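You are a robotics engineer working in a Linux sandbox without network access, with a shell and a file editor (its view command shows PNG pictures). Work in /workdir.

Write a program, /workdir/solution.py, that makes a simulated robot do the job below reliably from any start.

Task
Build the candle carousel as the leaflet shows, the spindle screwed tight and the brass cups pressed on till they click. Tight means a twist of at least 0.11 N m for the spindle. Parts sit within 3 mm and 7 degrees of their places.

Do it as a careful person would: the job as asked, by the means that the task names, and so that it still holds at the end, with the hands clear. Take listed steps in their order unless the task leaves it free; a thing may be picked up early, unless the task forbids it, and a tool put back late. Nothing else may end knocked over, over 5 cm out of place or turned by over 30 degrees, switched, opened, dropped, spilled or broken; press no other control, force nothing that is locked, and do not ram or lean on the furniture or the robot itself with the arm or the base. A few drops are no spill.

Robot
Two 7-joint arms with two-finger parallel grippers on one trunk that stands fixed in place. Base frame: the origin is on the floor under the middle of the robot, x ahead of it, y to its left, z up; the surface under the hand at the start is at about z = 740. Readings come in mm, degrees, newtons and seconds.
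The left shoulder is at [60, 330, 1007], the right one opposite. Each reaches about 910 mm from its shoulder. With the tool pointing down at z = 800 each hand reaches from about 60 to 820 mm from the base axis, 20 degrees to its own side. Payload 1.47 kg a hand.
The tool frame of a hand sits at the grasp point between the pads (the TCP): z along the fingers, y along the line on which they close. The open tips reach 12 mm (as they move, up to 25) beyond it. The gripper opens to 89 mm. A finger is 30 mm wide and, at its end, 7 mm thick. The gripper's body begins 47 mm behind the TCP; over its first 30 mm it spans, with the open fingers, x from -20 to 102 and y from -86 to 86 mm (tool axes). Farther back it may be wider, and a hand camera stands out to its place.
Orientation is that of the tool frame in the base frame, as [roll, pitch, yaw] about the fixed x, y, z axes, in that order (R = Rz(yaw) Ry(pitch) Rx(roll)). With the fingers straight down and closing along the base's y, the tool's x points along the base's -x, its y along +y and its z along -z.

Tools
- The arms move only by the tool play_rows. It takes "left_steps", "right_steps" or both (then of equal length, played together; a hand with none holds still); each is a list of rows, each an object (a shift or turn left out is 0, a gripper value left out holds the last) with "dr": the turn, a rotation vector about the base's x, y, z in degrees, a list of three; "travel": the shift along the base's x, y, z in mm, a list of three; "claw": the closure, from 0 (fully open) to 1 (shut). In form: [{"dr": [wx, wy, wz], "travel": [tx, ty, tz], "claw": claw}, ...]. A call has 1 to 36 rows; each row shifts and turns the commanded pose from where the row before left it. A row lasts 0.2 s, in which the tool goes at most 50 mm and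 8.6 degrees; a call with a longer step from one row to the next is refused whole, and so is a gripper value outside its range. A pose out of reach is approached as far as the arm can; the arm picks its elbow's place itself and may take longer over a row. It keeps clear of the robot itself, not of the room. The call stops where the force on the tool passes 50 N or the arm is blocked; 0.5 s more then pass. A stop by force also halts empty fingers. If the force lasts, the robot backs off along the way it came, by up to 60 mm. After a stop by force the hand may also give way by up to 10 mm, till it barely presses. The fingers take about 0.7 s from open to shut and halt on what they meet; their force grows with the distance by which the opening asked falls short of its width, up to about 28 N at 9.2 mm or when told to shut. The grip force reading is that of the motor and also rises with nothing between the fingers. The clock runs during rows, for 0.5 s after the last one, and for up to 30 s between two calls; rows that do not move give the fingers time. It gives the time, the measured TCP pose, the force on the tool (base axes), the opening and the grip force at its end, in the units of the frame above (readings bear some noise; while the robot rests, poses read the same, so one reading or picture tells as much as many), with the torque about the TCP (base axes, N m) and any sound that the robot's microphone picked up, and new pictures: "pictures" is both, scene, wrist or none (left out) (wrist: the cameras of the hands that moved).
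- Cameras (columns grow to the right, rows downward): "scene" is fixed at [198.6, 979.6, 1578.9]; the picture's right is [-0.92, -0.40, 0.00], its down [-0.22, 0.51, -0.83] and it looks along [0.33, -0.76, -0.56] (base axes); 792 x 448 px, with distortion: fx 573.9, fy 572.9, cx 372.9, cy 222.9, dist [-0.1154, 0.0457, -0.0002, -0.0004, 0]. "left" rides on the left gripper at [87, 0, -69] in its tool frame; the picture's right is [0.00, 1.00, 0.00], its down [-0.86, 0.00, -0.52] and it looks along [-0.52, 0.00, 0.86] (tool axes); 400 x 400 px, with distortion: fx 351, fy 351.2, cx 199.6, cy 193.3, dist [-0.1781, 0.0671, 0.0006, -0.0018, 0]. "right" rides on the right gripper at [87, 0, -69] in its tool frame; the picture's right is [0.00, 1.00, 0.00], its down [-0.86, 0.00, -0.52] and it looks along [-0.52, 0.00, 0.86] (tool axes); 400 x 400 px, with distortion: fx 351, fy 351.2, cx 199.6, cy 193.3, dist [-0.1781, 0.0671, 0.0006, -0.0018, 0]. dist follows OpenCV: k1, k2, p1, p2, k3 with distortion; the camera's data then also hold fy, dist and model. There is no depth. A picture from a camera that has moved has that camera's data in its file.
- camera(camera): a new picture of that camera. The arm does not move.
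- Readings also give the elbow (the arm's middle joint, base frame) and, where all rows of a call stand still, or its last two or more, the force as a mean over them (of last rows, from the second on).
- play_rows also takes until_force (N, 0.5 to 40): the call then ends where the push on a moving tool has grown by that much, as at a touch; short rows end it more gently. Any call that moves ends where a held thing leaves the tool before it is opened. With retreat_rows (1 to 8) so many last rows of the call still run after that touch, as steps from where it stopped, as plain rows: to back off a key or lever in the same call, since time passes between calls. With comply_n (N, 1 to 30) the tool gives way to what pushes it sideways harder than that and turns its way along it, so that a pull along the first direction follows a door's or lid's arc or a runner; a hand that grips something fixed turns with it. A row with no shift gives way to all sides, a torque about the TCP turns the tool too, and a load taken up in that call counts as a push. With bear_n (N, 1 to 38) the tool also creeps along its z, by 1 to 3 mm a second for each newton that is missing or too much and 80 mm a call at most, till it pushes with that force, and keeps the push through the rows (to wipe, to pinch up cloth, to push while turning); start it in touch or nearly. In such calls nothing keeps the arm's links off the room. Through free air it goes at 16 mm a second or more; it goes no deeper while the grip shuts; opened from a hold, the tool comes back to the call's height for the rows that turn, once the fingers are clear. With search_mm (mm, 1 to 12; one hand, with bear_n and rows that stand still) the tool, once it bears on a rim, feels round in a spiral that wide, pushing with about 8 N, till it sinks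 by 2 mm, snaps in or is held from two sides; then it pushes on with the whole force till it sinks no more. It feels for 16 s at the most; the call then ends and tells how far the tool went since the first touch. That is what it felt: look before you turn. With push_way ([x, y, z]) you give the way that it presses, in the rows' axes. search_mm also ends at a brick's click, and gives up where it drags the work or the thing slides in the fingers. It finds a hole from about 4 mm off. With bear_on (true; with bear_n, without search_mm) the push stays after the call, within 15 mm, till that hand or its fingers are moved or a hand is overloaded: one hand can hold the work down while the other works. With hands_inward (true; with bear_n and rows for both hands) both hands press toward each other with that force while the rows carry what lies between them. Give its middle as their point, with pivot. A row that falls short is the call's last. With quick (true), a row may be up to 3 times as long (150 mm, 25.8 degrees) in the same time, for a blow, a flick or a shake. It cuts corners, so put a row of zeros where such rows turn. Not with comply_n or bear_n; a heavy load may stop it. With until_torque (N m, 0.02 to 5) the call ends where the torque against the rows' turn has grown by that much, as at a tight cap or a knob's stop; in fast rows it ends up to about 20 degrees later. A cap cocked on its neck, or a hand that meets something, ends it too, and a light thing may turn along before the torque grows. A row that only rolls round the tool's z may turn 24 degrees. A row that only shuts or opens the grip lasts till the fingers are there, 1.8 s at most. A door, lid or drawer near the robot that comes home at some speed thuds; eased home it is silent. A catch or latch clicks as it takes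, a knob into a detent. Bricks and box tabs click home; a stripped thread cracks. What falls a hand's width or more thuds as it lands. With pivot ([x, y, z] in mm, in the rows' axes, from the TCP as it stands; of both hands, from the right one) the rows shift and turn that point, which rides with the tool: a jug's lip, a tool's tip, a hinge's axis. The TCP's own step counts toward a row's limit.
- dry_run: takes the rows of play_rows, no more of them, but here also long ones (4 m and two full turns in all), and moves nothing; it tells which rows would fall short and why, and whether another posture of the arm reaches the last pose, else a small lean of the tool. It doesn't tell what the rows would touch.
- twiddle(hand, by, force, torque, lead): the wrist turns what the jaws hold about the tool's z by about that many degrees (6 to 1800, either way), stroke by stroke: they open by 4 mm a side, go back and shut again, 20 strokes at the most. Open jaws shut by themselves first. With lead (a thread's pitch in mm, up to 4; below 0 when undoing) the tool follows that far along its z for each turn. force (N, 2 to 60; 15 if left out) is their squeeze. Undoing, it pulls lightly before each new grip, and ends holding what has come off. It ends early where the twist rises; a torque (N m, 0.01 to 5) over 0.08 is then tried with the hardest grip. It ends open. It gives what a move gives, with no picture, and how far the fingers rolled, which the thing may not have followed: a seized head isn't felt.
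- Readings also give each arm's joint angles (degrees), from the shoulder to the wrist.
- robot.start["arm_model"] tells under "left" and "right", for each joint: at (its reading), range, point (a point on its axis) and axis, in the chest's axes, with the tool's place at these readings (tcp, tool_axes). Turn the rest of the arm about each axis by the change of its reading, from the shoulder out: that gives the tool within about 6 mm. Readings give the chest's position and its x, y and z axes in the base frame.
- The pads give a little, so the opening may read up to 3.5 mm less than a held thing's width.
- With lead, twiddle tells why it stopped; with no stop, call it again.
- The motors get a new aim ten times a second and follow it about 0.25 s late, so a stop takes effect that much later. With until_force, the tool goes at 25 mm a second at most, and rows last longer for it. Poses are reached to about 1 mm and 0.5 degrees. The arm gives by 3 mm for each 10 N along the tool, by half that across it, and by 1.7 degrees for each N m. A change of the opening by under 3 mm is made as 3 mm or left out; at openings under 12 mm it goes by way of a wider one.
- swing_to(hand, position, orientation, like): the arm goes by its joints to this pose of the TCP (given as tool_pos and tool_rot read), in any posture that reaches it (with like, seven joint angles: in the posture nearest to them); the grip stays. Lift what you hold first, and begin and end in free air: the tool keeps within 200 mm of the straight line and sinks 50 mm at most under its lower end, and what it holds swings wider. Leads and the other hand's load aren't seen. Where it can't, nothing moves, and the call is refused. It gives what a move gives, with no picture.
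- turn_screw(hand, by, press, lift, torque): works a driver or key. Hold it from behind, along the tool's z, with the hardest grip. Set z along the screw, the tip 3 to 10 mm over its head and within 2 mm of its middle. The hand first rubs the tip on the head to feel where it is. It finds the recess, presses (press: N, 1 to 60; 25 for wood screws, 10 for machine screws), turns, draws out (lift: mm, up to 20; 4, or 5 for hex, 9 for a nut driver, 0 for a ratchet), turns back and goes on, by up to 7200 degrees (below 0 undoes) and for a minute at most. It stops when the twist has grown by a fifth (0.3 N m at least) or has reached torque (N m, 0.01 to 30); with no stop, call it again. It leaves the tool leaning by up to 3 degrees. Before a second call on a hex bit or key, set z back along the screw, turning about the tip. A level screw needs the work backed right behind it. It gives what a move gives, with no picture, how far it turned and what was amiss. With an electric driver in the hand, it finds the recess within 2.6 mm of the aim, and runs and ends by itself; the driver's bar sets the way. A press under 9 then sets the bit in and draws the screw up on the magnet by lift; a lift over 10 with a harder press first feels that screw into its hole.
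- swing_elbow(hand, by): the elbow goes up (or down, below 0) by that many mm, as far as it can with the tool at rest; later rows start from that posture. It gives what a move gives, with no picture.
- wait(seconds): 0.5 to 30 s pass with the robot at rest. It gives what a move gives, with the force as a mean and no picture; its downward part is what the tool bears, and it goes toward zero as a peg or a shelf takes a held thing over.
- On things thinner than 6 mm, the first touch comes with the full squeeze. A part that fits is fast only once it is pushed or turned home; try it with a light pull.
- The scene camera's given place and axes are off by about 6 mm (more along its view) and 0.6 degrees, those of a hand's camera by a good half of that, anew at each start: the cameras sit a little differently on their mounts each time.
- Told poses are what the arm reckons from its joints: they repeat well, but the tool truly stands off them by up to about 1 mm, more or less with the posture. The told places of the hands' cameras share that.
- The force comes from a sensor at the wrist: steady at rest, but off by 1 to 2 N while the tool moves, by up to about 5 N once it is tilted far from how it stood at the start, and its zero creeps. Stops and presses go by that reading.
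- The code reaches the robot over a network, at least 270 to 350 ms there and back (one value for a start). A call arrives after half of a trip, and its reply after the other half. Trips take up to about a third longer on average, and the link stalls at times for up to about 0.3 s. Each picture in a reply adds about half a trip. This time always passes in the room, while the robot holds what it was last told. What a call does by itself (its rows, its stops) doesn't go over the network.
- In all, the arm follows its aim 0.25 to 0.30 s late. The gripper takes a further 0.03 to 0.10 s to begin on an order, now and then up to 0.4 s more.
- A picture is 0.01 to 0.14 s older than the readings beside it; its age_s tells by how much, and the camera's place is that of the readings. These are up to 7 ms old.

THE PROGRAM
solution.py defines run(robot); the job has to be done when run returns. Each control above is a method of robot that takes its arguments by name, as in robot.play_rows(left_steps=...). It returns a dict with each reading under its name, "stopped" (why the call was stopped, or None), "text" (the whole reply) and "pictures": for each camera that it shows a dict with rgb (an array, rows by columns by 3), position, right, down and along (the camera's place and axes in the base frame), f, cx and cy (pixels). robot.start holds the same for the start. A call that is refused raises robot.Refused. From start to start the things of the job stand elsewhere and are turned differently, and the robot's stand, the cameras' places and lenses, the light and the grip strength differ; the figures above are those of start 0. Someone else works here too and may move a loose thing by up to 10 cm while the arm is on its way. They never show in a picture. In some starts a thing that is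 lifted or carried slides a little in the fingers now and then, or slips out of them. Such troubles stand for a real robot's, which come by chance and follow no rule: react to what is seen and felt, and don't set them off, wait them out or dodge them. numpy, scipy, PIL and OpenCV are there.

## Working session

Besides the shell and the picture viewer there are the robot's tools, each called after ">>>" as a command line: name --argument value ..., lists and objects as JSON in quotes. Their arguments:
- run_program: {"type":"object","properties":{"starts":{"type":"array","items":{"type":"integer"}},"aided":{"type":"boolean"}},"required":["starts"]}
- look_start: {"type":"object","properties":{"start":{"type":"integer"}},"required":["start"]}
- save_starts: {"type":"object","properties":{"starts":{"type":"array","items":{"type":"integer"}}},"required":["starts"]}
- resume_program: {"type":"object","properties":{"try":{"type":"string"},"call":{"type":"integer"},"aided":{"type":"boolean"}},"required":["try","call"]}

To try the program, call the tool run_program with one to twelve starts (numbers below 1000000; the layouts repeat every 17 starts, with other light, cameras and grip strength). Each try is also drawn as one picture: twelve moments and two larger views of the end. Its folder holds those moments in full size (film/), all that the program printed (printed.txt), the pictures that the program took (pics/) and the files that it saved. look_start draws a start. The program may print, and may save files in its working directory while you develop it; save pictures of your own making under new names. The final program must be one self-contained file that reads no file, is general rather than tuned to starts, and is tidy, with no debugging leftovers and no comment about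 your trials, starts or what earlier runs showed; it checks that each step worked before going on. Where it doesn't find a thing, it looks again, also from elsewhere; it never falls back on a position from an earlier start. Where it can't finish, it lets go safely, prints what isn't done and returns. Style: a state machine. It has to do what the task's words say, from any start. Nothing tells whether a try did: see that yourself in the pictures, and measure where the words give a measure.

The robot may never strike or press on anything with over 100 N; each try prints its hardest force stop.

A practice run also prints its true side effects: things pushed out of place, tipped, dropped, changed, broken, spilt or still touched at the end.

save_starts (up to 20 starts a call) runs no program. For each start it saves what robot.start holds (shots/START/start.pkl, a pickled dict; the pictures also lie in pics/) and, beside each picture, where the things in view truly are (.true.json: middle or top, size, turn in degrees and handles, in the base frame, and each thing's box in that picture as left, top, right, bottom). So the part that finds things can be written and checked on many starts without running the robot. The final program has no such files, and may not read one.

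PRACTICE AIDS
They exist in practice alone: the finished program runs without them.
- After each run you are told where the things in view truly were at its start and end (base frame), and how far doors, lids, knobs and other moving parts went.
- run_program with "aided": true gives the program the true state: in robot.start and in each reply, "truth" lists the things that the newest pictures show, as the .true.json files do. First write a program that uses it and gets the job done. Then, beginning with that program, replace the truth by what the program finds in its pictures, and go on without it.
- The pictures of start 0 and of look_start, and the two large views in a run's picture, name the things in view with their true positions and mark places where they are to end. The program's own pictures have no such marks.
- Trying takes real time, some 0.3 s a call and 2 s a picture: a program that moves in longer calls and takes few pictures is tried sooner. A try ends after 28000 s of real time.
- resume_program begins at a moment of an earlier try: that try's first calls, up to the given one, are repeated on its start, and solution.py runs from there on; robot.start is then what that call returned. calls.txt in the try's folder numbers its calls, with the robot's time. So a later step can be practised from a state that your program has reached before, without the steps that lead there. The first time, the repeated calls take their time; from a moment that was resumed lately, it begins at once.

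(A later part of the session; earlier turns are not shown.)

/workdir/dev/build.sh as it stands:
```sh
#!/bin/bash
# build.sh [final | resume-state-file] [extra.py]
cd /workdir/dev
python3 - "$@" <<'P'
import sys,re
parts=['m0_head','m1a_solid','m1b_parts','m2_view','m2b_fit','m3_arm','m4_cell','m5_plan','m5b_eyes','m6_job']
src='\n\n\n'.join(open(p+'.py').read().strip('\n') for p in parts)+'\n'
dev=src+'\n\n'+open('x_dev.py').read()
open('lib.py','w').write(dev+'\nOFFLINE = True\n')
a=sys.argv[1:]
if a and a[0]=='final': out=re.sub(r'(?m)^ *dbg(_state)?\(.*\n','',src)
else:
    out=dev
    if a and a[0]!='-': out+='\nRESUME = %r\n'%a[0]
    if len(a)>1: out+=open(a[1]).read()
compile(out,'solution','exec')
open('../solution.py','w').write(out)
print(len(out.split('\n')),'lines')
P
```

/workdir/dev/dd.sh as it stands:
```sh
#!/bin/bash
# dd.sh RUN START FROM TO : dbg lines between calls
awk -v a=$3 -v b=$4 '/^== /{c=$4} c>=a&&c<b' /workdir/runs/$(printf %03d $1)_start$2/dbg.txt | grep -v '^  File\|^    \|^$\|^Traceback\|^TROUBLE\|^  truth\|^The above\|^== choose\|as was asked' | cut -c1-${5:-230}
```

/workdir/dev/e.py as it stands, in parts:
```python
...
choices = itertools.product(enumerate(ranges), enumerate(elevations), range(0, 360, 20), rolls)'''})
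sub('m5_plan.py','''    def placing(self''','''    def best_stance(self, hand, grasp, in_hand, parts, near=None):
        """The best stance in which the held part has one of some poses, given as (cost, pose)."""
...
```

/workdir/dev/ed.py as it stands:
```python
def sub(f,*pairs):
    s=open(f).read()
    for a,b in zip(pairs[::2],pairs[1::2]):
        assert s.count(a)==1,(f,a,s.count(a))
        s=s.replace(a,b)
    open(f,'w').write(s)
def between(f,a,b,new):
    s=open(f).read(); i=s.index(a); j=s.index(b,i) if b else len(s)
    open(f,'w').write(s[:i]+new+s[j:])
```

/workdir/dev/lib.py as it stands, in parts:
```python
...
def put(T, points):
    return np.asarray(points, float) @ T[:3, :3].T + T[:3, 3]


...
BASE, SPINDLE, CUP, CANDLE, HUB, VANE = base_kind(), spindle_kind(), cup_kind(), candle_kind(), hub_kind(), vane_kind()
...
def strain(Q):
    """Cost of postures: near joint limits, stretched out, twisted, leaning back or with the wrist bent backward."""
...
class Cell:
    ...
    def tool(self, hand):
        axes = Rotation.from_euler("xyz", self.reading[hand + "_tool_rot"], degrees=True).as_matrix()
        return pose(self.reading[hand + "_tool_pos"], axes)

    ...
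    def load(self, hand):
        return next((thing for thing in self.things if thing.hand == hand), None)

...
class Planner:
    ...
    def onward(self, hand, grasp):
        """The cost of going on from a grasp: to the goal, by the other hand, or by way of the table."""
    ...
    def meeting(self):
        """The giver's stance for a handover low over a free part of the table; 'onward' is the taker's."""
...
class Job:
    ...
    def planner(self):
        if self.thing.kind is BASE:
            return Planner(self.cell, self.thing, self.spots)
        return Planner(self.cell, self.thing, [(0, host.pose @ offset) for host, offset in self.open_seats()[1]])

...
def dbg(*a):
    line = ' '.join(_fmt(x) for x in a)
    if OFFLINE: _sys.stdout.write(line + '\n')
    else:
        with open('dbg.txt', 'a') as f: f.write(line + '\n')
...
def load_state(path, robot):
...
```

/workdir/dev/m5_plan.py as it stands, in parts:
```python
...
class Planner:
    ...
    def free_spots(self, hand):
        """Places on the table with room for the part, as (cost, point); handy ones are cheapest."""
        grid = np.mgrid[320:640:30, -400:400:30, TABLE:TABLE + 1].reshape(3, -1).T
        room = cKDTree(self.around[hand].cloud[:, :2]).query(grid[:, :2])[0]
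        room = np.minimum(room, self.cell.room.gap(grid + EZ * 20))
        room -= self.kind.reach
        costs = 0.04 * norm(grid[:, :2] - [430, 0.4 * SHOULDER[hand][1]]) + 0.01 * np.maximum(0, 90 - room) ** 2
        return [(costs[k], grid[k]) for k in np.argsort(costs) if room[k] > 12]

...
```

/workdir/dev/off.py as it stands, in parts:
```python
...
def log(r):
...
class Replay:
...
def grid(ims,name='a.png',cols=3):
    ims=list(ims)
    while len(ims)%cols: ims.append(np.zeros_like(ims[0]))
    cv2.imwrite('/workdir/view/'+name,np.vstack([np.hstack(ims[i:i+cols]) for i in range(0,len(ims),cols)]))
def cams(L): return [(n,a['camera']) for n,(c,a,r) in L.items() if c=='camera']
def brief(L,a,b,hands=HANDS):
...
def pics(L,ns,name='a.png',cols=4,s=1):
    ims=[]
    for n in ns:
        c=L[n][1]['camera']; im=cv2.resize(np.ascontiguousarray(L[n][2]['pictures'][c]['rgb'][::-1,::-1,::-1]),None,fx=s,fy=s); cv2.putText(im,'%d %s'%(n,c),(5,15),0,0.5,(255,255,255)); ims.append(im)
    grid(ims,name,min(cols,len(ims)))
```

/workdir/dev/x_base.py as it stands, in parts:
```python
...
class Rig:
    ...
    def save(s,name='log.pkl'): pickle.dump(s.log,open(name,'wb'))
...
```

>>> run_program --starts '[124,125,126,127,128,129,130,131,132,133,134,135]'

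```text
start 124: the program ran to its end; ended at 1971 s after 958 calls; force stops 0; side effects: none; picture: runs/028_start124/film.png
truly, at the start (base frame, mm): carousel base middle [399.0, -34.0, 756.0], turned 15.0 degrees; beeswax candle middle [610.0, 295.0, 777.0], turned -90.0 degrees; beeswax candle middle [610.0, 245.0, 777.0], turned -90.0 degrees; beeswax candle middle [610.0, 195.0, 777.0], turned -90.0 degrees; rotor hub middle [439.0, -241.0, 772.0], turned 65.0 degrees; rotor vane middle [725.0, -37.0, 750.0], turned -17.0 degrees; rotor vane middle [810.0, -305.0, 750.0], turned -63.0 degrees; rotor vane middle [568.0, -4.0, 750.0], turned -161.0 degrees; rotor vane middle [698.0, -220.0, 767.0], turned -180.0 degrees; rotor vane middle [698.0, -270.0, 767.0], turned -180.0 degrees; rotor vane middle [608.0, -374.0, 750.0], turned -99.0 degrees; candle cup middle [657.0, 184.0, 752.0], turned 9.0 degrees; candle cup middle [313.0, 275.0, 752.0], turned 132.0 degrees; candle cup middle [733.0, 135.0, 752.0], turned 133.0 degrees; spindle middle [611.0, 378.0, 754.0], turned 124.0 degrees; wick pin middle [691.0, 441.0, 823.0], turned -90.0 degrees
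truly, at the end (base frame, mm): carousel base middle [390.0, 113.0, 756.0], turned -49.0 degrees; beeswax candle middle [338.0, 131.0, 804.0], turned -65.0 degrees; beeswax candle middle [431.0, 149.0, 804.0], turned 78.0 degrees; beeswax candle middle [401.0, 59.0, 804.0], turned -7.0 degrees; rotor hub middle [389.0, 113.0, 962.0], turned 118.0 degrees; rotor vane middle [320.0, 116.0, 978.0], turned 178.0 degrees; rotor vane middle [356.0, 174.0, 978.0], turned 119.0 degrees; rotor vane middle [421.0, 52.0, 978.0], turned -62.0 degrees; rotor vane middle [426.0, 172.0, 978.0], turned 58.0 degrees; rotor vane middle [352.0, 55.0, 978.0], turned -122.0 degrees; rotor vane middle [458.0, 111.0, 978.0], turned -2.0 degrees; candle cup middle [400.0, 59.0, 774.0], turned -63.0 degrees; candle cup middle [431.0, 149.0, 774.0], turned 129.0 degrees; candle cup middle [338.0, 131.0, 774.0], turned 168.0 degrees; spindle middle [390.0, 113.0, 857.0], turned 70.0 degrees
The carousel is built.

start 125: the program ran to its end; ended at 1950 s after 980 calls; force stops 0; side effects: none; picture: runs/028_start125/film.png
truly, at the start (base frame, mm): carousel base middle [502.0, -72.0, 756.0], turned 75.0 degrees; beeswax candle middle [610.0, 195.0, 777.0], turned -90.0 degrees; beeswax candle middle [610.0, 145.0, 777.0], turned -90.0 degrees; beeswax candle middle [610.0, 95.0, 777.0], turned -90.0 degrees; rotor hub middle [557.0, -278.0, 772.0], turned -169.0 degrees; rotor vane middle [698.0, -170.0, 767.0], turned -180.0 degrees; rotor vane middle [686.0, -99.0, 750.0], turned 141.0 degrees; rotor vane middle [710.0, -292.0, 759.0], turned -46.0 degrees; rotor vane middle [443.0, -286.0, 750.0], turned 102.0 degrees; rotor vane middle [921.0, -285.0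, 750.0], turned 58.0 degrees; rotor vane middle [740.0, -515.0, 750.0], turned -90.0 degrees; candle cup middle [693.0, 199.0, 752.0], turned 30.0 degrees; candle cup middle [624.0, 287.0, 752.0], turned 173.0 degrees; candle cup middle [694.0, 56.0, 752.0], turned -33.0 degrees; spindle middle [484.0, 201.0, 754.0], turned 45.0 degrees; wick pin middle [691.0, 341.0, 823.0], turned -90.0 degrees
truly, at the end (base frame, mm): carousel base middle [394.0, -12.0, 756.0], turned -143.0 degrees; beeswax candle middle [416.0, 39.0, 804.0], turned -161.0 degrees; beeswax candle middle [427.0, -56.0, 804.0], turned -12.0 degrees; beeswax candle middle [339.0, -19.0, 804.0], turned -35.0 degrees; rotor hub middle [393.0, -13.0, 962.0], turned -140.0 degrees; rotor vane middle [328.0, 11.0, 977.0], turned 160.0 degrees; rotor vane middle [446.0, 32.0, 979.0], turned 40.0 degrees; rotor vane middle [458.0, -37.0, 979.0], turned -20.0 degrees; rotor vane middle [405.0, -81.0, 978.0], turned -80.0 degrees; rotor vane middle [380.0, 55.0, 978.0], turned 100.0 degrees; rotor vane middle [340.0, -57.0, 977.0], turned -140.0 degrees; candle cup middle [427.0, -56.0, 774.0], turned -136.0 degrees; candle cup middle [339.0, -19.0, 774.0], turned -168.0 degrees; candle cup middle [415.0, 38.0, 774.0], turned -56.0 degrees; spindle middle [394.0, -12.0, 857.0], turned -61.0 degrees
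The carousel is built.

start 126: the program ran to its end; ended at 1788 s after 896 calls; force stops 0; side effects: none; picture: runs/028_start126/film.png
truly, at the start (base frame, mm): carousel base middle [657.0, -4.0, 756.0], turned -90.0 degrees; beeswax candle middle [660.0, 245.0, 777.0], turned -90.0 degrees; beeswax candle middle [660.0, 195.0, 777.0], turned -90.0 degrees; beeswax candle middle [660.0, 145.0, 777.0], turned -90.0 degrees; rotor hub middle [459.0, -190.0, 772.0], turned -6.0 degrees; rotor vane middle [810.0, -74.0, 750.0], turned -91.0 degrees; rotor vane middle [748.0, -170.0, 767.0], turned -180.0 degrees; rotor vane middle [830.0, -343.0, 750.0], turned -99.0 degrees; rotor vane middle [690.0, -453.0, 750.0], turned 133.0 degrees; rotor vane middle [730.0, -346.0, 750.0], turned 72.0 degrees; rotor vane middle [648.0, -249.0, 750.0], turned 51.0 degrees; candle cup middle [494.0, 70.0, 752.0], turned 72.0 degrees; candle cup middle [403.0, 259.0, 752.0], turned -82.0 degrees; candle cup middle [761.0, 123.0, 752.0], turned 57.0 degrees; spindle middle [699.0, 213.0, 754.0], turned -94.0 degrees; pouring plate middle [555.0, 750.0, 758.0], turned -90.0 degrees
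truly, at the end (base frame, mm): carousel base middle [384.0, -29.0, 756.0], turned 51.0 degrees; beeswax candle middle [342.0, 5.0, 804.0], turned -157.0 degrees; beeswax candle middle [436.0, -9.0, 804.0], turned 93.0 degrees; beeswax candle middle [376.0, -84.0, 804.0], turned -54.0 degrees; rotor hub middle [384.0, -30.0, 962.0], turned 13.0 degrees; rotor vane middle [337.0, 21.0, 978.0], turned 133.0 degrees; rotor vane middle [451.0, -15.0, 978.0], turned 13.0 degrees; rotor vane middle [431.0, -80.0, 978.0], turned -47.0 degrees; rotor vane middle [404.0, 36.0, 978.0], turned 73.0 degrees; rotor vane middle [317.0, -45.0, 978.0], turned -167.0 degrees; rotor vane middle [363.0, -96.0, 978.0], turned -107.0 degrees; candle cup middle [341.0, 5.0, 774.0], turned 65.0 degrees; candle cup middle [436.0, -9.0, 774.0], turned -70.0 degrees; candle cup middle [376.0, -84.0, 774.0], turned 104.0 degrees; spindle middle [384.0, -29.0, 857.0], turned -55.0 degrees
The carousel is built.

start 127: the program ran to its end; ended at 1924 s after 924 calls; force stops 0; side effects: none; picture: runs/028_start127/film.png
truly, at the start (base frame, mm): carousel base middle [576.0, -54.0, 756.0], turned -92.0 degrees; beeswax candle middle [610.0, 195.0, 777.0], turned -90.0 degrees; beeswax candle middle [610.0, 145.0, 777.0], turned -90.0 degrees; beeswax candle middle [610.0, 95.0, 777.0], turned -90.0 degrees; rotor hub middle [355.0, -282.0, 772.0], turned 139.0 degrees; rotor vane middle [698.0, -170.0, 767.0], turned -180.0 degrees; rotor vane middle [408.0, -108.0, 750.0], turned -156.0 degrees; rotor vane middle [542.0, -425.0, 750.0], turned -44.0 degrees; rotor vane middle [807.0, -403.0, 750.0], turned -67.0 degrees; rotor vane middle [698.0, -370.0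, 767.0], turned -180.0 degrees; rotor vane middle [633.0, -478.0, 750.0], turned -103.0 degrees; candle cup middle [736.0, -39.0, 752.0], turned 178.0 degrees; candle cup middle [532.0, 269.0, 752.0], turned -124.0 degrees; candle cup middle [337.0, 89.0, 752.0], turned 75.0 degrees; spindle middle [717.0, 183.0, 754.0], turned -49.0 degrees; wick pin middle [691.0, 341.0, 823.0], turned -90.0 degrees
truly, at the end (base frame, mm): carousel base middle [461.0, 116.0, 756.0], turned 19.0 degrees; beeswax candle middle [424.0, 75.0, 804.0], turned 30.0 degrees; beeswax candle middle [515.0, 105.0, 804.0], turned -177.0 degrees; beeswax candle middle [443.0, 168.0, 804.0], turned -142.0 degrees; rotor hub middle [461.0, 117.0, 962.0], turned 60.0 degrees; rotor vane middle [427.0, 177.0, 977.0], turned 120.0 degrees; rotor vane middle [426.0, 57.0, 979.0], turned -120.0 degrees; rotor vane middle [392.0, 118.0, 978.0], turned 180.0 degrees; rotor vane middle [495.0, 57.0, 979.0], turned -60.0 degrees; rotor vane middle [530.0, 117.0, 977.0], turned 0.0 degrees; rotor vane middle [496.0, 176.0, 977.0], turned 60.0 degrees; candle cup middle [514.0, 105.0, 774.0], turned -27.0 degrees; candle cup middle [443.0, 168.0, 774.0], turned 102.0 degrees; candle cup middle [424.0, 75.0, 774.0], turned 33.0 degrees; spindle middle [461.0, 116.0, 857.0], turned -142.0 degrees
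pick: the left hand shut to 0 mm on a width of 23 mm
The carousel is built.

start 128: the program ran to its end; ended at 2155 s after 1019 calls; force stops 0; side effects: none; picture: runs/028_start128/film.png
truly, at the start (base frame, mm): carousel base middle [617.0, -44.0, 756.0], turned -78.0 degrees; beeswax candle middle [610.0, 245.0, 777.0], turned -90.0 degrees; beeswax candle middle [610.0, 195.0, 777.0], turned -90.0 degrees; beeswax candle middle [610.0, 145.0, 777.0], turned -90.0 degrees; rotor hub middle [410.0, -197.0, 772.0], turned -7.0 degrees; rotor vane middle [701.0, 198.0, 750.0], turned 17.0 degrees; rotor vane middle [782.0, -227.0, 765.0], turned 149.0 degrees; rotor vane middle [620.0, -199.0, 750.0], turned 135.0 degrees; rotor vane middle [604.0, -330.0, 750.0], turned -34.0 degrees; rotor vane middle [851.0, -324.0, 750.0], turned -96.0 degrees; rotor vane middle [573.0, -428.0, 750.0], turned 126.0 degrees; candle cup middle [531.0, -189.0, 752.0], turned -85.0 degrees; candle cup middle [448.0, -18.0, 752.0], turned 168.0 degrees; candle cup middle [479.0, 181.0, 752.0], turned -159.0 degrees; spindle middle [546.0, 344.0, 754.0], turned -162.0 degrees; wick pin middle [691.0, 391.0, 823.0], turned -90.0 degrees
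truly, at the end (base frame, mm): carousel base middle [372.0, 90.0, 756.0], turned -163.0 degrees; beeswax candle middle [319.0, 103.0, 804.0], turned 179.0 degrees; beeswax candle middle [410.0, 130.0, 804.0], turned 105.0 degrees; beeswax candle middle [389.0, 37.0, 804.0], turned -19.0 degrees; rotor hub middle [372.0, 90.0, 962.0], turned -5.0 degrees; rotor vane middle [401.0, 27.0, 978.0], turned -65.0 degrees; rotor vane middle [332.0, 33.0, 978.0], turned -125.0 degrees; rotor vane middle [411.0, 147.0, 978.0], turned 55.0 degrees; rotor vane middle [303.0, 96.0, 978.0], turned 175.0 degrees; rotor vane middle [342.0, 152.0, 978.0], turned 115.0 degrees; rotor vane middle [441.0, 84.0, 978.0], turned -5.0 degrees; candle cup middle [319.0, 102.0, 774.0], turned -126.0 degrees; candle cup middle [388.0, 37.0, 774.0], turned -146.0 degrees; candle cup middle [410.0, 130.0, 774.0], turned -95.0 degrees; spindle middle [372.0, 90.0, 857.0], turned 100.0 degrees
bring: the hub has slipped out of the fingers
hand_over: the vane has slipped out of the fingers
The carousel is built.

start 129: the program ran to its end; ended at 1828 s after 887 calls; force stops 0; side effects: none; picture: runs/028_start129/film.png
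truly, at the start (base frame, mm): carousel base middle [574.0, -137.0, 756.0], turned 169.0 degrees; beeswax candle middle [660.0, 195.0, 777.0], turned -90.0 degrees; beeswax candle middle [660.0, 145.0, 777.0], turned -90.0 degrees; beeswax candle middle [660.0, 95.0, 777.0], turned -90.0 degrees; rotor hub middle [458.0, -336.0, 772.0], turned -172.0 degrees; rotor vane middle [748.0, -170.0, 767.0], turned -180.0 degrees; rotor vane middle [748.0, -220.0, 767.0], turned -180.0 degrees; rotor vane middle [657.0, -542.0, 750.0], turned -38.0 degrees; rotor vane middle [712.0, -295.0, 750.0], turned 9.0 degrees; rotor vane middle [594.0, -402.0, 750.0], turned -126.0 degrees; rotor vane middle [719.0, -447.0, 750.0], turned -93.0 degrees; candle cup middle [756.0, -73.0, 752.0], turned -74.0 degrees; candle cup middle [569.0, 15.0, 752.0], turned 176.0 degrees; candle cup middle [762.0, 9.0, 752.0], turned 123.0 degrees; spindle middle [522.0, 279.0, 754.0], turned 113.0 degrees; spacer middle [550.0, 475.0, 750.0], turned -90.0 degrees
truly, at the end (base frame, mm): carousel base middle [399.0, -19.0, 756.0], turned -53.0 degrees; beeswax candle middle [348.0, 3.0, 804.0], turned -50.0 degrees; beeswax candle middle [443.0, 15.0, 804.0], turned 75.0 degrees; beeswax candle middle [405.0, -74.0, 804.0], turned -40.0 degrees; rotor hub middle [398.0, -19.0, 962.0], turned -133.0 degrees; rotor vane middle [418.0, -85.0, 978.0], turned -73.0 degrees; rotor vane middle [445.0, 32.0, 978.0], turned 47.0 degrees; rotor vane middle [378.0, 47.0, 978.0], turned 107.0 degrees; rotor vane middle [331.0, -4.0, 978.0], turned 167.0 degrees; rotor vane middle [466.0, -34.0, 978.0], turned -13.0 degrees; rotor vane middle [352.0, -70.0, 977.0], turned -133.0 degrees; candle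 cup middle [405.0, -73.0, 774.0], turned -20.0 degrees; candle cup middle [348.0, 3.0, 774.0], turned 178.0 degrees; candle cup middle [443.0, 15.0, 774.0], turned -54.0 degrees; spindle middle [399.0, -19.0, 857.0], turned 157.0 degrees
The carousel is built.

start 130: the program ran to its end; ended at 1908 s after 953 calls; force stops 0; side effects: none; picture: runs/028_start130/film.png
truly, at the start (base frame, mm): carousel base middle [574.0, -35.0, 756.0], turned 0.0 degrees; beeswax candle middle [610.0, 245.0, 777.0], turned -90.0 degrees; beeswax candle middle [610.0, 195.0, 777.0], turned -90.0 degrees; beeswax candle middle [610.0, 145.0, 777.0], turned -90.0 degrees; rotor hub middle [526.0, -361.0, 772.0], turned 135.0 degrees; rotor vane middle [454.0, -205.0, 750.0], turned -153.0 degrees; rotor vane middle [698.0, -170.0, 767.0], turned -180.0 degrees; rotor vane middle [715.0, -230.0, 758.0], turned -23.0 degrees; rotor vane middle [694.0, -400.0, 750.0], turned 58.0 degrees; rotor vane middle [698.0, -320.0, 767.0], turned -180.0 degrees; rotor vane middle [592.0, -226.0, 750.0], turned 16.0 degrees; candle cup middle [721.0, 126.0, 752.0], turned -105.0 degrees; candle cup middle [382.0, 36.0, 752.0], turned 71.0 degrees; candle cup middle [687.0, 305.0, 752.0], turned 136.0 degrees; spindle middle [544.0, 251.0, 754.0], turned -86.0 degrees
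truly, at the end (base frame, mm): carousel base middle [504.0, 37.0, 756.0], turned 169.0 degrees; beeswax candle middle [556.0, 54.0, 804.0], turned 145.0 degrees; beeswax candle middle [493.0, -17.0, 804.0], turned -51.0 degrees; beeswax candle middle [462.0, 72.0, 804.0], turned -95.0 degrees; rotor hub middle [503.0, 36.0, 962.0], turned 174.0 degrees; rotor vane middle [475.0, 99.0, 978.0], turned 114.0 degrees; rotor vane middle [572.0, 29.0, 978.0], turned -6.0 degrees; rotor vane middle [543.0, 93.0, 978.0], turned 54.0 degrees; rotor vane middle [532.0, -27.0, 978.0], turned -65.0 degrees; rotor vane middle [435.0, 43.0, 978.0], turned 174.0 degrees; rotor vane middle [463.0, -20.0, 978.0], turned -126.0 degrees; candle cup middle [462.0, 73.0, 774.0], turned -108.0 degrees; candle cup middle [493.0, -17.0, 774.0], turned -2.0 degrees; candle cup middle [556.0, 54.0, 774.0], turned 6.0 degrees; spindle middle [504.0, 37.0, 857.0], turned -73.0 degrees
hand_over: the vane has slipped out of the fingers
The carousel is built.

start 131: the program ran to its end; ended at 1871 s after 871 calls; force stops 0; side effects: none; picture: runs/028_start131/film.png
truly, at the start (base frame, mm): carousel base middle [527.0, 6.0, 756.0], turned -171.0 degrees; beeswax candle middle [660.0, 245.0, 777.0], turned -90.0 degrees; beeswax candle middle [660.0, 195.0, 777.0], turned -90.0 degrees; beeswax candle middle [660.0, 145.0, 777.0], turned -90.0 degrees; rotor hub middle [529.0, -182.0, 772.0], turned 17.0 degrees; rotor vane middle [671.0, -82.0, 750.0], turned -120.0 degrees; rotor vane middle [748.0, -170.0, 767.0], turned -180.0 degrees; rotor vane middle [748.0, -220.0, 767.0], turned -180.0 degrees; rotor vane middle [787.0, -323.0, 760.0], turned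 15.0 degrees; rotor vane middle [652.0, -268.0, 750.0], turned 144.0 degrees; rotor vane middle [592.0, -396.0, 750.0], turned -105.0 degrees; candle cup middle [750.0, 99.0, 752.0], turned 154.0 degrees; candle cup middle [564.0, 266.0, 752.0], turned -131.0 degrees; candle cup middle [680.0, 49.0, 752.0], turned -94.0 degrees; spindle middle [759.0, -34.0, 754.0], turned 156.0 degrees; wick pin middle [741.0, 391.0, 823.0], turned -90.0 degrees
truly, at the end (base frame, mm): carousel base middle [420.0, 71.0, 756.0], turned 6.0 degrees; beeswax candle middle [415.0, 126.0, 804.0], turned 136.0 degrees; beeswax candle middle [471.0, 48.0, 804.0], turned 8.0 degrees; beeswax candle middle [376.0, 38.0, 804.0], turned -53.0 degrees; rotor hub middle [420.0, 71.0, 962.0], turned 55.0 degrees; rotor vane middle [390.0, 133.0, 978.0], turned 115.0 degrees; rotor vane middle [381.0, 14.0, 978.0], turned -125.0 degrees; rotor vane middle [449.0, 9.0, 978.0], turned -65.0 degrees; rotor vane middle [459.0, 128.0, 978.0], turned 55.0 degrees; rotor vane middle [489.0, 66.0, 978.0], turned -5.0 degrees; rotor vane middle [351.0, 77.0, 978.0], turned 175.0 degrees; candle cup middle [376.0, 39.0, 774.0], turned 169.0 degrees; candle cup middle [415.0, 126.0, 774.0], turned 155.0 degrees; candle cup middle [470.0, 48.0, 774.0], turned 154.0 degrees; spindle middle [420.0, 71.0, 857.0], turned 96.0 degrees
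The carousel is built.

start 132: the program ran to its end; ended at 1903 s after 901 calls; force stops 0; side effects: none; picture: runs/028_start132/film.png
truly, at the start (base frame, mm): carousel base middle [601.0, -28.0, 756.0], turned -86.0 degrees; beeswax candle middle [610.0, 145.0, 777.0], turned -90.0 degrees; rotor hub middle [435.0, -236.0, 772.0], turned 79.0 degrees; rotor vane middle [593.0, -195.0, 750.0], turned 64.0 degrees; rotor vane middle [677.0, -290.0, 750.0], turned -96.0 degrees; rotor vane middle [735.0, 13.0, 750.0], turned -136.0 degrees; rotor vane middle [848.0, -307.0, 750.0], turned -44.0 degrees; rotor vane middle [676.0, -421.0, 750.0], turned 44.0 degrees; rotor vane middle [452.0, -351.0, 750.0], turned 49.0 degrees; candle cup middle [470.0, 89.0, 752.0], turned -174.0 degrees; candle cup middle [668.0, 114.0, 752.0], turned -116.0 degrees; candle cup middle [511.0, 171.0, 752.0], turned 175.0 degrees; spindle middle [682.0, 254.0, 754.0], turned -111.0 degrees; spacer middle [500.0, 525.0, 750.0], turned -90.0 degrees; pouring plate middle [505.0, 750.0, 758.0], turned -90.0 degrees; wick pin middle [691.0, 508.0, 823.0], turned -90.0 degrees
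truly, at the end (base frame, mm): carousel base middle [377.0, -37.0, 756.0], turned -169.0 degrees; beeswax candle middle [325.0, -19.0, 804.0], turned -47.0 degrees; beeswax candle middle [419.0, 0.0, 804.0], turned 95.0 degrees; beeswax candle middle [388.0, -91.0, 804.0], turned -31.0 degrees; rotor hub middle [377.0, -37.0, 962.0], turned 104.0 degrees; rotor vane middle [394.0, -104.0, 977.0], turned -76.0 degrees; rotor vane middle [443.0, -56.0, 978.0], turned -16.0 degrees; rotor vane middle [426.0, 11.0, 979.0], turned 44.0 degrees; rotor vane middle [359.0, 30.0, 978.0], turned 105.0 degrees; rotor vane middle [327.0, -85.0, 977.0], turned -136.0 degrees; rotor vane middle [310.0, -19.0, 977.0], turned 164.0 degrees; candle cup middle [419.0, 0.0, 774.0], turned 177.0 degrees; candle cup middle [388.0, -91.0, 774.0], turned -92.0 degrees; candle cup middle [325.0, -19.0, 774.0], turned 111.0 degrees; spindle middle [377.0, -37.0, 857.0], turned 32.0 degrees
The carousel is built.

start 133: the program ran to its end; ended at 1981 s after 939 calls; force stops 0; side effects: none; picture: runs/028_start133/film.png
truly, at the start (base frame, mm): carousel base middle [648.0, -83.0, 756.0], turned 14.0 degrees; beeswax candle middle [610.0, 195.0, 777.0], turned -90.0 degrees; beeswax candle middle [610.0, 145.0, 777.0], turned -90.0 degrees; beeswax candle middle [610.0, 95.0, 777.0], turned -90.0 degrees; rotor hub middle [417.0, -190.0, 772.0], turned -116.0 degrees; rotor vane middle [611.0, -248.0, 750.0], turned 54.0 degrees; rotor vane middle [484.0, -327.0, 750.0], turned -144.0 degrees; rotor vane middle [799.0, -368.0, 750.0], turned -104.0 degrees; rotor vane middle [737.0, -526.0, 750.0], turned -62.0 degrees; rotor vane middle [697.0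, -290.0, 750.0], turned 75.0 degrees; rotor vane middle [698.0, -420.0, 767.0], turned -180.0 degrees; candle cup middle [674.0, 160.0, 752.0], turned 161.0 degrees; candle cup middle [530.0, 278.0, 752.0], turned 11.0 degrees; candle cup middle [486.0, 53.0, 752.0], turned -176.0 degrees; spindle middle [682.0, 70.0, 754.0], turned 33.0 degrees; wick pin middle [691.0, 341.0, 823.0], turned -90.0 degrees
truly, at the end (base frame, mm): carousel base middle [383.0, 132.0, 756.0], turned -107.0 degrees; beeswax candle middle [371.0, 186.0, 804.0], turned 152.0 degrees; beeswax candle middle [343.0, 94.0, 804.0], turned -4.0 degrees; beeswax candle middle [436.0, 116.0, 804.0], turned 135.0 degrees; rotor hub middle [383.0, 132.0, 962.0], turned -85.0 degrees; rotor vane middle [326.0, 92.0, 978.0], turned -145.0 degrees; rotor vane middle [377.0, 201.0, 978.0], turned 95.0 degrees; rotor vane middle [321.0, 162.0, 978.0], turned 155.0 degrees; rotor vane middle [440.0, 171.0, 978.0], turned 35.0 degrees; rotor vane middle [445.0, 102.0, 978.0], turned -25.0 degrees; rotor vane middle [388.0, 63.0, 978.0], turned -85.0 degrees; candle cup middle [371.0, 186.0, 774.0], turned 67.0 degrees; candle cup middle [343.0, 95.0, 774.0], turned 68.0 degrees; candle cup middle [436.0, 116.0, 774.0], turned -99.0 degrees; spindle middle [383.0, 132.0, 857.0], turned 116.0 degrees
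bring: the hub has slipped out of the fingers
hand_over: the vane has slipped out of the fingers
The carousel is built.

start 134: the program ran to its end; ended at 1901 s after 929 calls; force stops 0; side effects: none; picture: runs/028_start134/film.png
truly, at the start (base frame, mm): carousel base middle [604.0, 60.0, 756.0], turned -94.0 degrees; beeswax candle middle [610.0, 295.0, 777.0], turned -90.0 degrees; beeswax candle middle [610.0, 245.0, 777.0], turned -90.0 degrees; beeswax candle middle [610.0, 195.0, 777.0], turned -90.0 degrees; rotor hub middle [421.0, -77.0, 772.0], turned 84.0 degrees; rotor vane middle [690.0, -140.0, 749.0], turned -100.0 degrees; rotor vane middle [564.0, -166.0, 750.0], turned 64.0 degrees; rotor vane middle [847.0, -222.0, 750.0], turned -25.0 degrees; rotor vane middle [786.0, -408.0, 750.0], turned -131.0 degrees; rotor vane middle [463.0, -188.0, 750.0], turned 155.0 degrees; rotor vane middle [684.0, -270.0, 750.0], turned 55.0 degrees; candle cup middle [553.0, 391.0, 752.0], turned -55.0 degrees; candle cup middle [540.0, 290.0, 752.0], turned 129.0 degrees; spindle middle [697.0, 324.0, 754.0], turned -119.0 degrees; spacer middle [500.0, 575.0, 750.0], turned -90.0 degrees; spacer middle [500.0, 505.0, 750.0], turned -90.0 degrees
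truly, at the end (base frame, mm): carousel base middle [399.0, 107.0, 756.0], turned 157.0 degrees; beeswax candle middle [366.0, 151.0, 804.0], turned 115.0 degrees; beeswax candle middle [454.0, 113.0, 804.0], turned 52.0 degrees; beeswax candle middle [378.0, 55.0, 804.0], turned -61.0 degrees; rotor hub middle [400.0, 107.0, 962.0], turned 113.0 degrees; rotor vane middle [468.0, 98.0, 978.0], turned -7.0 degrees; rotor vane middle [358.0, 52.0, 978.0], turned -127.0 degrees; rotor vane middle [427.0, 43.0, 978.0], turned -67.0 degrees; rotor vane middle [331.0, 116.0, 978.0], turned 173.0 degrees; rotor vane middle [373.0, 170.0, 978.0], turned 113.0 degrees; rotor vane middle [441.0, 162.0, 978.0], turned 53.0 degrees; candle cup middle [366.0, 150.0, 774.0], turned 95.0 degrees; candle cup middle [454.0, 114.0, 774.0], turned 61.0 degrees; candle cup middle [378.0, 56.0, 774.0], turned 63.0 degrees; spindle middle [399.0, 107.0, 857.0], turned 47.0 degrees
The carousel is built.

start 135: the program ran to its end; ended at 1750 s after 855 calls; force stops 0; side effects: none; picture: runs/028_start135/film.png
truly, at the start (base frame, mm): carousel base middle [655.0, 37.0, 756.0], turned -87.0 degrees; beeswax candle middle [660.0, 295.0, 777.0], turned -90.0 degrees; beeswax candle middle [660.0, 245.0, 777.0], turned -90.0 degrees; beeswax candle middle [660.0, 195.0, 777.0], turned -90.0 degrees; rotor hub middle [566.0, -208.0, 772.0], turned -173.0 degrees; rotor vane middle [748.0, -70.0, 767.0], turned -180.0 degrees; rotor vane middle [775.0, 217.0, 750.0], turned -46.0 degrees; rotor vane middle [737.0, -183.0, 764.0], turned 1.0 degrees; rotor vane middle [843.0, -306.0, 750.0], turned -111.0 degrees; rotor vane middle [748.0, -270.0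, 767.0], turned -180.0 degrees; rotor vane middle [748.0, -320.0, 767.0], turned -180.0 degrees; candle cup middle [798.0, 32.0, 752.0], turned -87.0 degrees; candle cup middle [522.0, 120.0, 752.0], turned 74.0 degrees; candle cup middle [399.0, 134.0, 752.0], turned -59.0 degrees; spindle middle [615.0, 256.0, 754.0], turned 75.0 degrees
truly, at the end (base frame, mm): carousel base middle [402.0, -30.0, 756.0], turned -71.0 degrees; beeswax candle middle [454.0, -12.0, 804.0], turned 103.0 degrees; beeswax candle middle [361.0, 6.0, 804.0], turned -154.0 degrees; beeswax candle middle [392.0, -84.0, 804.0], turned -70.0 degrees; rotor hub middle [403.0, -30.0, 962.0], turned -33.0 degrees; rotor vane middle [345.0, 8.0, 979.0], turned 147.0 degrees; rotor vane middle [407.0, 39.0, 978.0], turned 87.0 degrees; rotor vane middle [398.0, -99.0, 977.0], turned -93.0 degrees; rotor vane middle [460.0, -68.0, 977.0], turned -33.0 degrees; rotor vane middle [465.0, 1.0, 977.0], turned 27.0 degrees; rotor vane middle [341.0, -62.0, 978.0], turned -154.0 degrees; candle cup middle [392.0, -84.0, 774.0], turned 21.0 degrees; candle cup middle [361.0, 6.0, 774.0], turned 56.0 degrees; candle cup middle [454.0, -12.0, 774.0], turned -80.0 degrees; spindle middle [402.0, -30.0, 857.0], turned -162.0 degrees
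hand_over: the left hand met something on its way in
The carousel is built.
```

```bash
cd /workdir/dev; ls -la ../solution.py; ls /workdir/runs | tail -3; python3 sm.py 28 | grep -E '#####|!!|\{' | cut -c1-260; grep -h "twists" /workdir/runs/028_start*/dbg.txt | cut -c1-170
```

```text
-rw-r--r-- 1 agent agent 138860 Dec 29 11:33 ../solution.py
028_start133
028_start134
028_start135
##### 028_start124 call,t,real,cpu ('955', '1961', '2267', '315')
##### 028_start125 call,t,real,cpu ('977', '1941', '2336', '320')
##### 028_start126 call,t,real,cpu ('892', '1779', '2042', '303')
##### 028_start127 call,t,real,cpu ('919', '1913', '2187', '301')
 cup:L290 P296 (l g5 c14.3) !!Trouble: the left hand shut to 0 mm on a width of 23 mm!! R I307 
##### 028_start128 call,t,real,cpu ('1016', '2145', '2363', '351')
 hub:L442 P449 (r g1 c4.09) b !!Trouble: the hub has slipped out of the fingers!! R I462 
 vane:L698 P705 (r g92 c33.4) b H714 !!Trouble: the vane has slipped out of the fingers!! R I717 
##### 028_start129 call,t,real,cpu ('882', '1820', '2097', '287')
##### 028_start130 call,t,real,cpu ('951', '1901', '2196', '320')
 vane:L705 P712 (r g32 c27.5) b H721 !!Trouble: the vane has slipped out of the fingers!! R I724 CS730 
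##### 028_start131 call,t,real,cpu ('868', '1862', '2148', '304')
##### 028_start132 call,t,real,cpu ('899', '1897', '2163', '308')
##### 028_start133 call,t,real,cpu ('936', '1971', '2250', '318')
 hub:L447 P452 (r g3 c5.46) b !!Trouble: the hub has slipped out of the fingers!! R I463 
 vane:L825 P832 (r g13 c36.1) b H843 !!Trouble: the vane has slipped out of the fingers!! R I846 
##### 028_start134 call,t,real,cpu ('926', '1890', '2151', '302')
##### 028_start135 call,t,real,cpu ('852', '1744', '1952', '268')
 spindle:L79 P86 (r g16 c31.1) b H99 !!Trouble: the left hand met something on its way in!! R I115 b H124 b A149 .. M170 t5.33 CS177 screw_in184 tighten206 tws 0.01 (0.24 0.33) I219 
  twists 0.01 (0.10 0.26 0.33)
  twists -0.01 (0.30 0.24)
  twists 0.00 (0.25 0.24)
  twists -0.01 (0.34 0.31)
  twists -0.01 (0.30 0.35)
  twists -0.01 (0.29 0.28)
  twists -0.05 (0.40 0.35)
  twists 0.00 (0.33 0.26)
  twists 0.00 (0.11 0.30 0.37)
  twists -0.02 (0.32 0.37)
  twists 0.01 (0.30 0.26)
  twists 0.01 (0.24 0.33)
```

View /workdir/runs/028_start135/film.png

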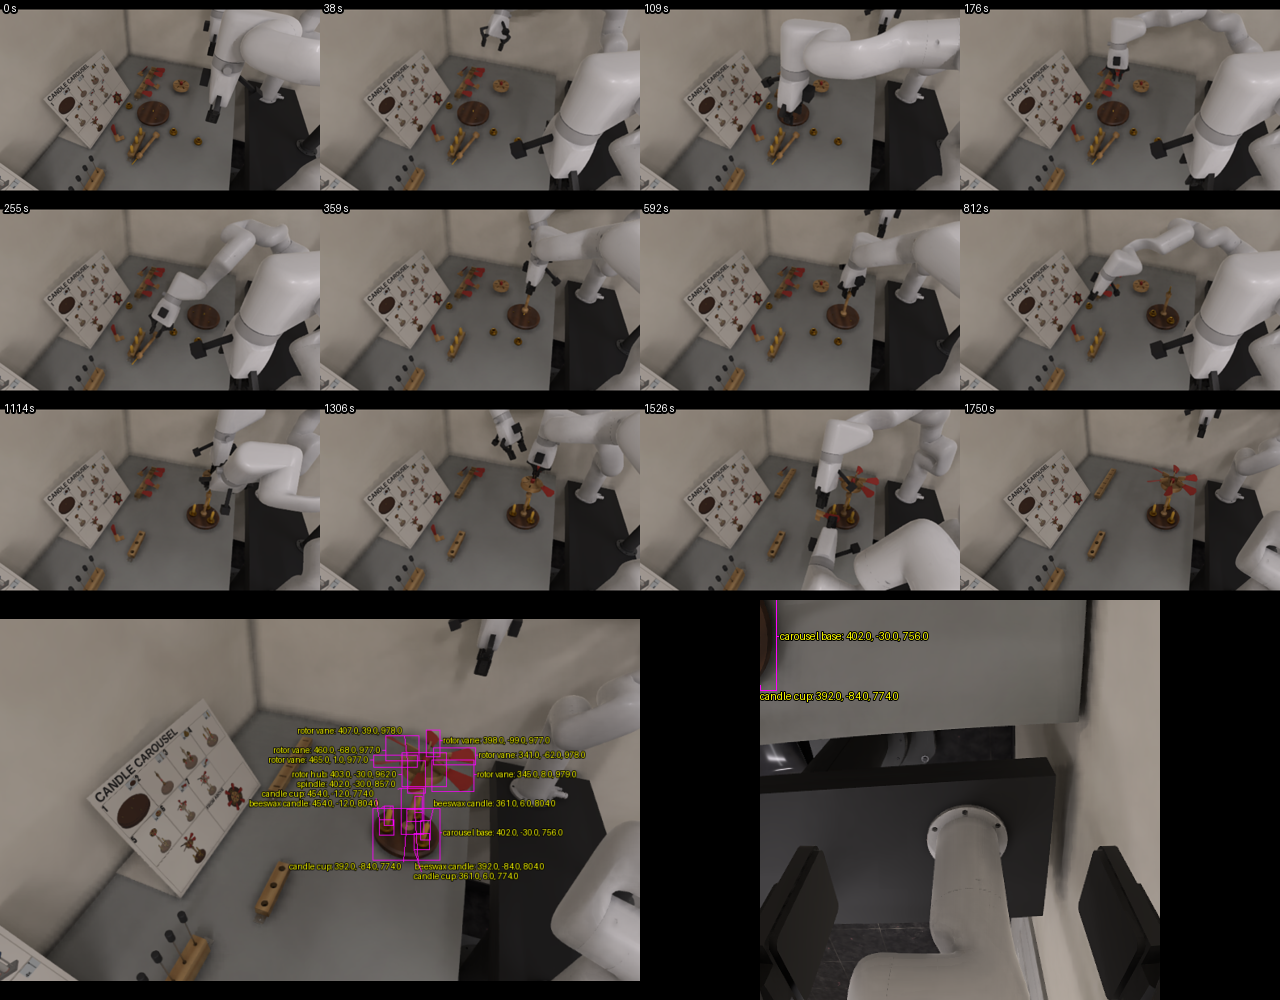

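```bash
cd /workdir/dev; ./dd.sh 28 127 296 320 170 | grep -vE "seated|host|aim|moved" | head -14; ./dd.sh 28 135 99 140 170 | grep -vE "seated|host|aim|moved" | head -22; python3 - <<'E'
from off import *
L=log((28,127)); a=[n for n,c in cams(L) if 296<=n<=316]; brief(L,301,306)
M=log((28,135)); b=[n for n,c in cams(M) if 99<=n<=122]; brief(M,110,114)
print(a,b)
K={**{n:L[n] for n in a},**{n:M[n] for n in b}}
pics(K,a[:2]+a[-2:]+b[:4],'a.png',4,0.8)
E
```

```text
== pick call 296 t 761 real 938 cpu 126 cup
pick left 5 14.3 [25.6 63.0 2.23 57.2 9.80 42.1 148.0] [0.21 -0.27 -0.94]
  before 0.87 132 0.73 (2.02 0.11)
  in [0.04 0.45 0.04] [-0.30 0.10 0.00]
  shut 0.00 23 22.8 [-0.30 0.10 -0.20]
<run_path>.Trouble: the left hand shut to 0 mm on a width of 23 mm
== recover call 305 t 785 real 965 cpu 130 cup
== inspect call 307 t 789 real 967 cpu 130 cup
== locate call 313 t 799 real 976 cpu 131 cup
  refit vane [678.8 -170.2 775.8] 0.92 35 0.56 1498.1
  refit cup [737.0 -39.8 749.7] 0.00 0 -1.00 2300.6
  search candle [650.1 -13.6 755.0] 137 None
  search candle [669.9 4.07 755.0] 14 None
  search hub [637.9 -8.09 755.0] 34 None
== bring call 99 t 262 real 487 cpu 85 spindle
== hand_over call 99 t 262 real 487 cpu 85 spindle
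meeting 53.0 [339.3 265.6 945.7] [0.02 0.85 -0.53] [0.41 -0.89 -0.20] [63.3 18.9 -0.43 111.0 102.6 22.4 28.0] [-38.2 -9.96 -25.9 154.9 48.7 97.8 -100.0]
  held spindle 0.97 252 0.84 [-0.24 1.50 0.09] (1.52 0.44)
  held spindle 0.68 257 0.52 [-0.25 -0.74 4.15] (4.22 0.68)
  in [-1.34 0.33 -6.33] [0.10 0.50 2.30]
<run_path>.Trouble: the left hand met something on its way in
== recover call 113 t 287 real 515 cpu 90 spindle
== inspect call 115 t 290 real 517 cpu 90 spindle
   swing dq 7.78 [58.7 6.30 -28.0 119.3 14.4 56.0 82.5] [66.3 6.72 -35.8 119.3 15.3 56.1 82.0]
== bring call 124 t 310 real 537 cpu 92 spindle
== hand_over call 124 t 310 real 537 cpu 92 spindle
meeting 55.8 [400.5 270.5 950.2] [-0.52 0.81 -0.28] [0.27 -0.80 -0.53] [43.1 40.7 -0.59 84.8 82.6 72.8 72.0] [-28.8 -21.9 -15.3 146.1 45.8 86.6 -112.0]
  held spindle 0.72 157 0.68 [-9.19 -0.91 -8.52] (12.6 18.5)
  held spindle 0.91 286 0.66 [-0.28 -0.62 -2.74] (2.82 0.70)
  in [0.28 0.86 -0.01] [0.10 -0.20 1.70]
  shut 25.7 26 27.3 [0.80 0.50 1.80]
301 play_ l 1x{'travel': [0.3, -0.3, -15.3], 'dr': [-0.1, 0.0, -0.0]} | t779 [724, -22, 829] F [-0.1, 0.3, -0.2] o 34.7 [25, 53, 2, 66, 10, 43, 147] 
302 camera left
303 play_ l 1x{'travel': [2.7, -4.5, -18.7], 'dr': [-0.1, 0.1, -0.0]} | t781 [726, -27, 811] F [-0.1, 0.2, -0.2] o 34.7 [25, 56, 2, 64, 11, 42, 147] 
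304 play_ l 8x{'travel': [1.0, -1.1, -4.1], 'dr': [0.0, -0.0, -0.0]} | t784 [734, -36, 778] F [-0.3, 0.1, 0.0] o 34.7 [26, 63, 2, 58, 11, 42, 148] 
305 play_ l 1x{'claw': 1.0} | t785 [734, -36, 778] F [-0.3, 0.1, -0.2] o 0.0 [26, 63, 2, 58, 11, 42, 148] 
306 play_ l 1x{'claw': 0.6} | t787 [734, -36, 778] F [-0.3, 0.2, -0.3] o 34.7 [26, 63, 2, 58, 11, 42, 148] 
110 camera left
111 play_ l 1x{'travel': [6.4, -17.5, -8.2], 'dr': [-0.4, -0.2, 0.2]} | t283 [285, 407, 953] F [2.6, 3.9, 4.2] o 38.9 [-39, -6, -31, 150, 44, 102, -102] 
112 play_ l 1x{'travel': [0.3, 0.3, -0.6], 'dr': [-0.2, 0.3, 0.1]} | t284 [285, 407, 953] F [2.4, 3.4, 4.5] o 38.3 [-39, -6, -31, 150, 45, 102, -102] 
113 play_ l 7x{'travel': [2.0, -4.4, -1.0], 'dr': [0.0, 0.0, -0.0]} | t287 [296, 381, 946] F [0.1, 0.5, 2.3] o 38.3 [-37, -9, -29, 154, 47, 98, -101] stopped in row 7 (left hand): the force on the too
114 play_ l 5x{'travel': [-4.5, 9.8, 2.2], 'dr': [0.0, 0.0, 0.0]} | t289 [272, 430, 957] F [0.2, -0.5, 1.8] o 38.3 [-40, -3, -33, 146, 42, 105, -102] 
[296, 302, 311, 313, 315] [102, 104, 110, 122]
```

View /workdir/view/a.png

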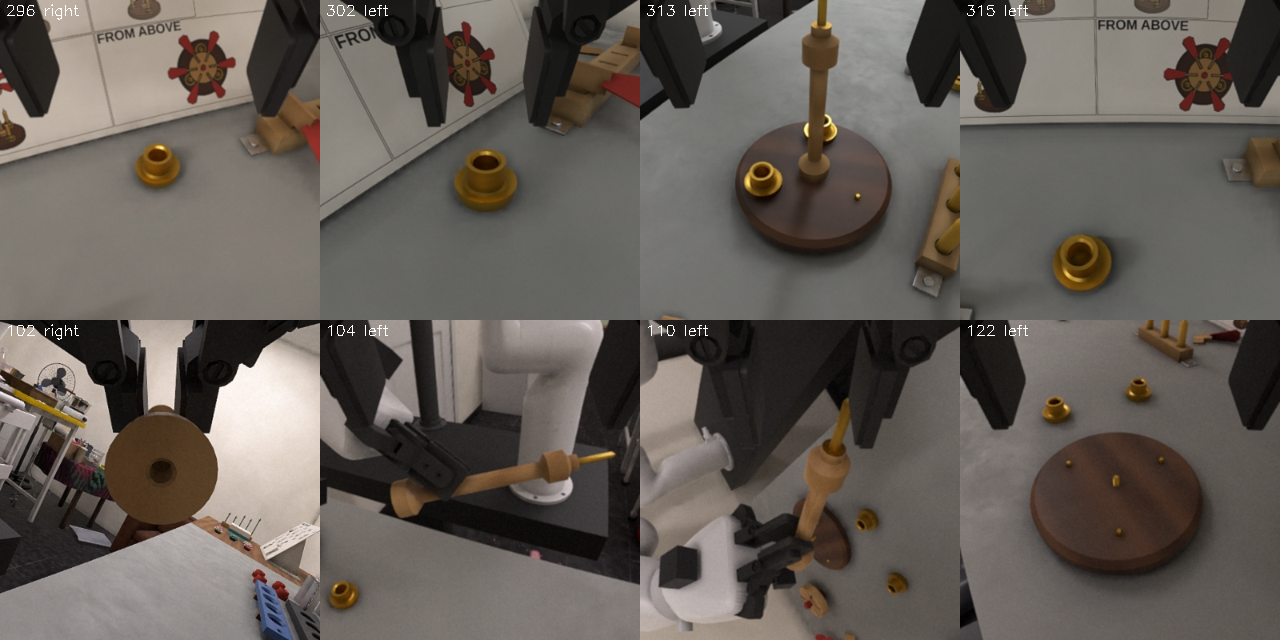

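```bash
cd /workdir/dev; cat > u4.py <<'E'
import re,glob,numpy as np
X=[]
for d in sorted(glob.glob('/workdir/runs/02[578]_start*')):
    kind=None
    for l in open(d+'/dbg.txt'):
        if l.startswith('== '): kind=l.split()[-1]
        m=re.match(r'meeting (\S+) \[(\S+) (\S+) (\S+)\]',l)
        if m: X.append((kind,*map(float,m.groups())))
for k in ('spindle','vane','hub','cup','candle'):
    A=np.array([x[1:] for x in X if x[0]==k])
    if len(A): print(k,len(A),'x',np.percentile(A[:,1],[0,10,25,50,75,100]).round(),'z',np.percentile(A[:,3],[0,25,50,75,100]).round(),'cost',np.percentile(A[:,0],[25,50,75,100]).round())
E
python3 u4.py
cat > u5.py <<'E'
from off import *
import sys
lib.OFFLINE=False
out=[]
for d in sorted(glob.glob('/workdir/runs/028_start*'))[int(sys.argv[1])::2]:
    for p in sorted(glob.glob(d+'/state_*_hand_over.pkl'))[:2]:
        job=load_state(p,Replay({},0))[0]; t=time.time()
        m=job.planner().meeting()
        if not m: print(p,'none'); continue
        s=put(m.tool@job.thing.in_hand,job.thing.kind.anchor)
        out.append((job.thing.kind is SPINDLE,m.cost,s[0],s[1],s[2],strain(m.q)+strain(m.onward.q),time.time()-t))
np.save('/tmp/u5_%s.npy'%sys.argv[1],np.array(out))
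E
cat > u6.sh <<'E'
export OMP_NUM_THREADS=1 OPENBLAS_NUM_THREADS=1
python3 u5.py 0 & python3 u5.py 1; wait
python3 -c "
import numpy as np
np.set_printoptions(suppress=True,precision=1,linewidth=160)
A=np.r_[np.load('/tmp/u5_0.npy'),np.load('/tmp/u5_1.npy')]
for k in (1,0):
    B=A[A[:,0]==k]; print('spindle' if k else 'vane',len(B)); print(' x',np.sort(B[:,2]).round()); print(' z',np.sort(B[:,4]).round()); print(' strain',np.sort(B[:,5]).round()); print(' time',B[:,6].max())"
E
bash u6.sh
```

```text
spindle 38 x [292. 307. 319. 412. 599. 644.] z [872. 905. 947. 964. 999.] cost [45. 49. 52. 56.]
vane 183 x [345. 411. 473. 532. 579. 651.] z [ 867.  924.  956.  984. 1024.] cost [39. 43. 48. 72.]
spindle 13
 x [290. 293. 301. 305. 307. 333. 346. 381. 410. 610. 616. 621. 626.]
 z [881. 891. 902. 921. 933. 935. 935. 946. 948. 952. 953. 974. 983.]
 strain [ 6.  7.  7.  7.  7.  8.  9.  9. 10. 10. 11. 15. 18.]
 time 1.737971305847168
vane 11
 x [367. 391. 432. 493. 507. 514. 611. 637. 639. 641. 645.]
 z [858. 858. 899. 911. 912. 920. 936. 948. 972. 972. 994.]
 strain [ 7.  9. 10. 10. 11. 12. 12. 13. 13. 14. 15.]
 time 1.2713143825531006
```

```bash
cd /workdir/dev; python3 - <<'E'
from ed import *
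sub('m5_plan.py','''        """Places on the table with room for the part, as (cost, point); handy ones are cheapest."""''',
'''        """Places with room for the part, as (cost, point); handy ones well in from the table's edge are cheapest."""''',
'''        return [(costs[k], grid[k]) for k in np.argsort(costs) if room[k] > 12]''',
'''        costs += 0.005 * np.maximum(0, 440 - grid[:, 0]) ** 2
        return [(costs[k], grid[k]) for k in np.argsort(costs) if room[k] > 12]''')
E
./build.sh - && bash u6.sh
```

```text
2729 lines
spindle 13
 x [376. 384. 384. 398. 429. 438. 475. 479. 551. 582. 626. 646. 656.]
 z [891. 899. 924. 933. 939. 942. 944. 947. 950. 951. 952. 954. 974.]
 strain [ 6.  8.  8.  9.  9.  9. 11. 11. 11. 11. 14. 15. 19.]
 time 1.180072546005249
vane 11
 x [453. 453. 453. 459. 489. 507. 577. 583. 605. 609. 611.]
 z [858. 858. 915. 930. 940. 945. 947. 948. 950. 951. 963.]
 strain [ 8.  9. 10. 11. 11. 12. 13. 13. 13. 13. 14.]
 time 1.8479273319244385
```

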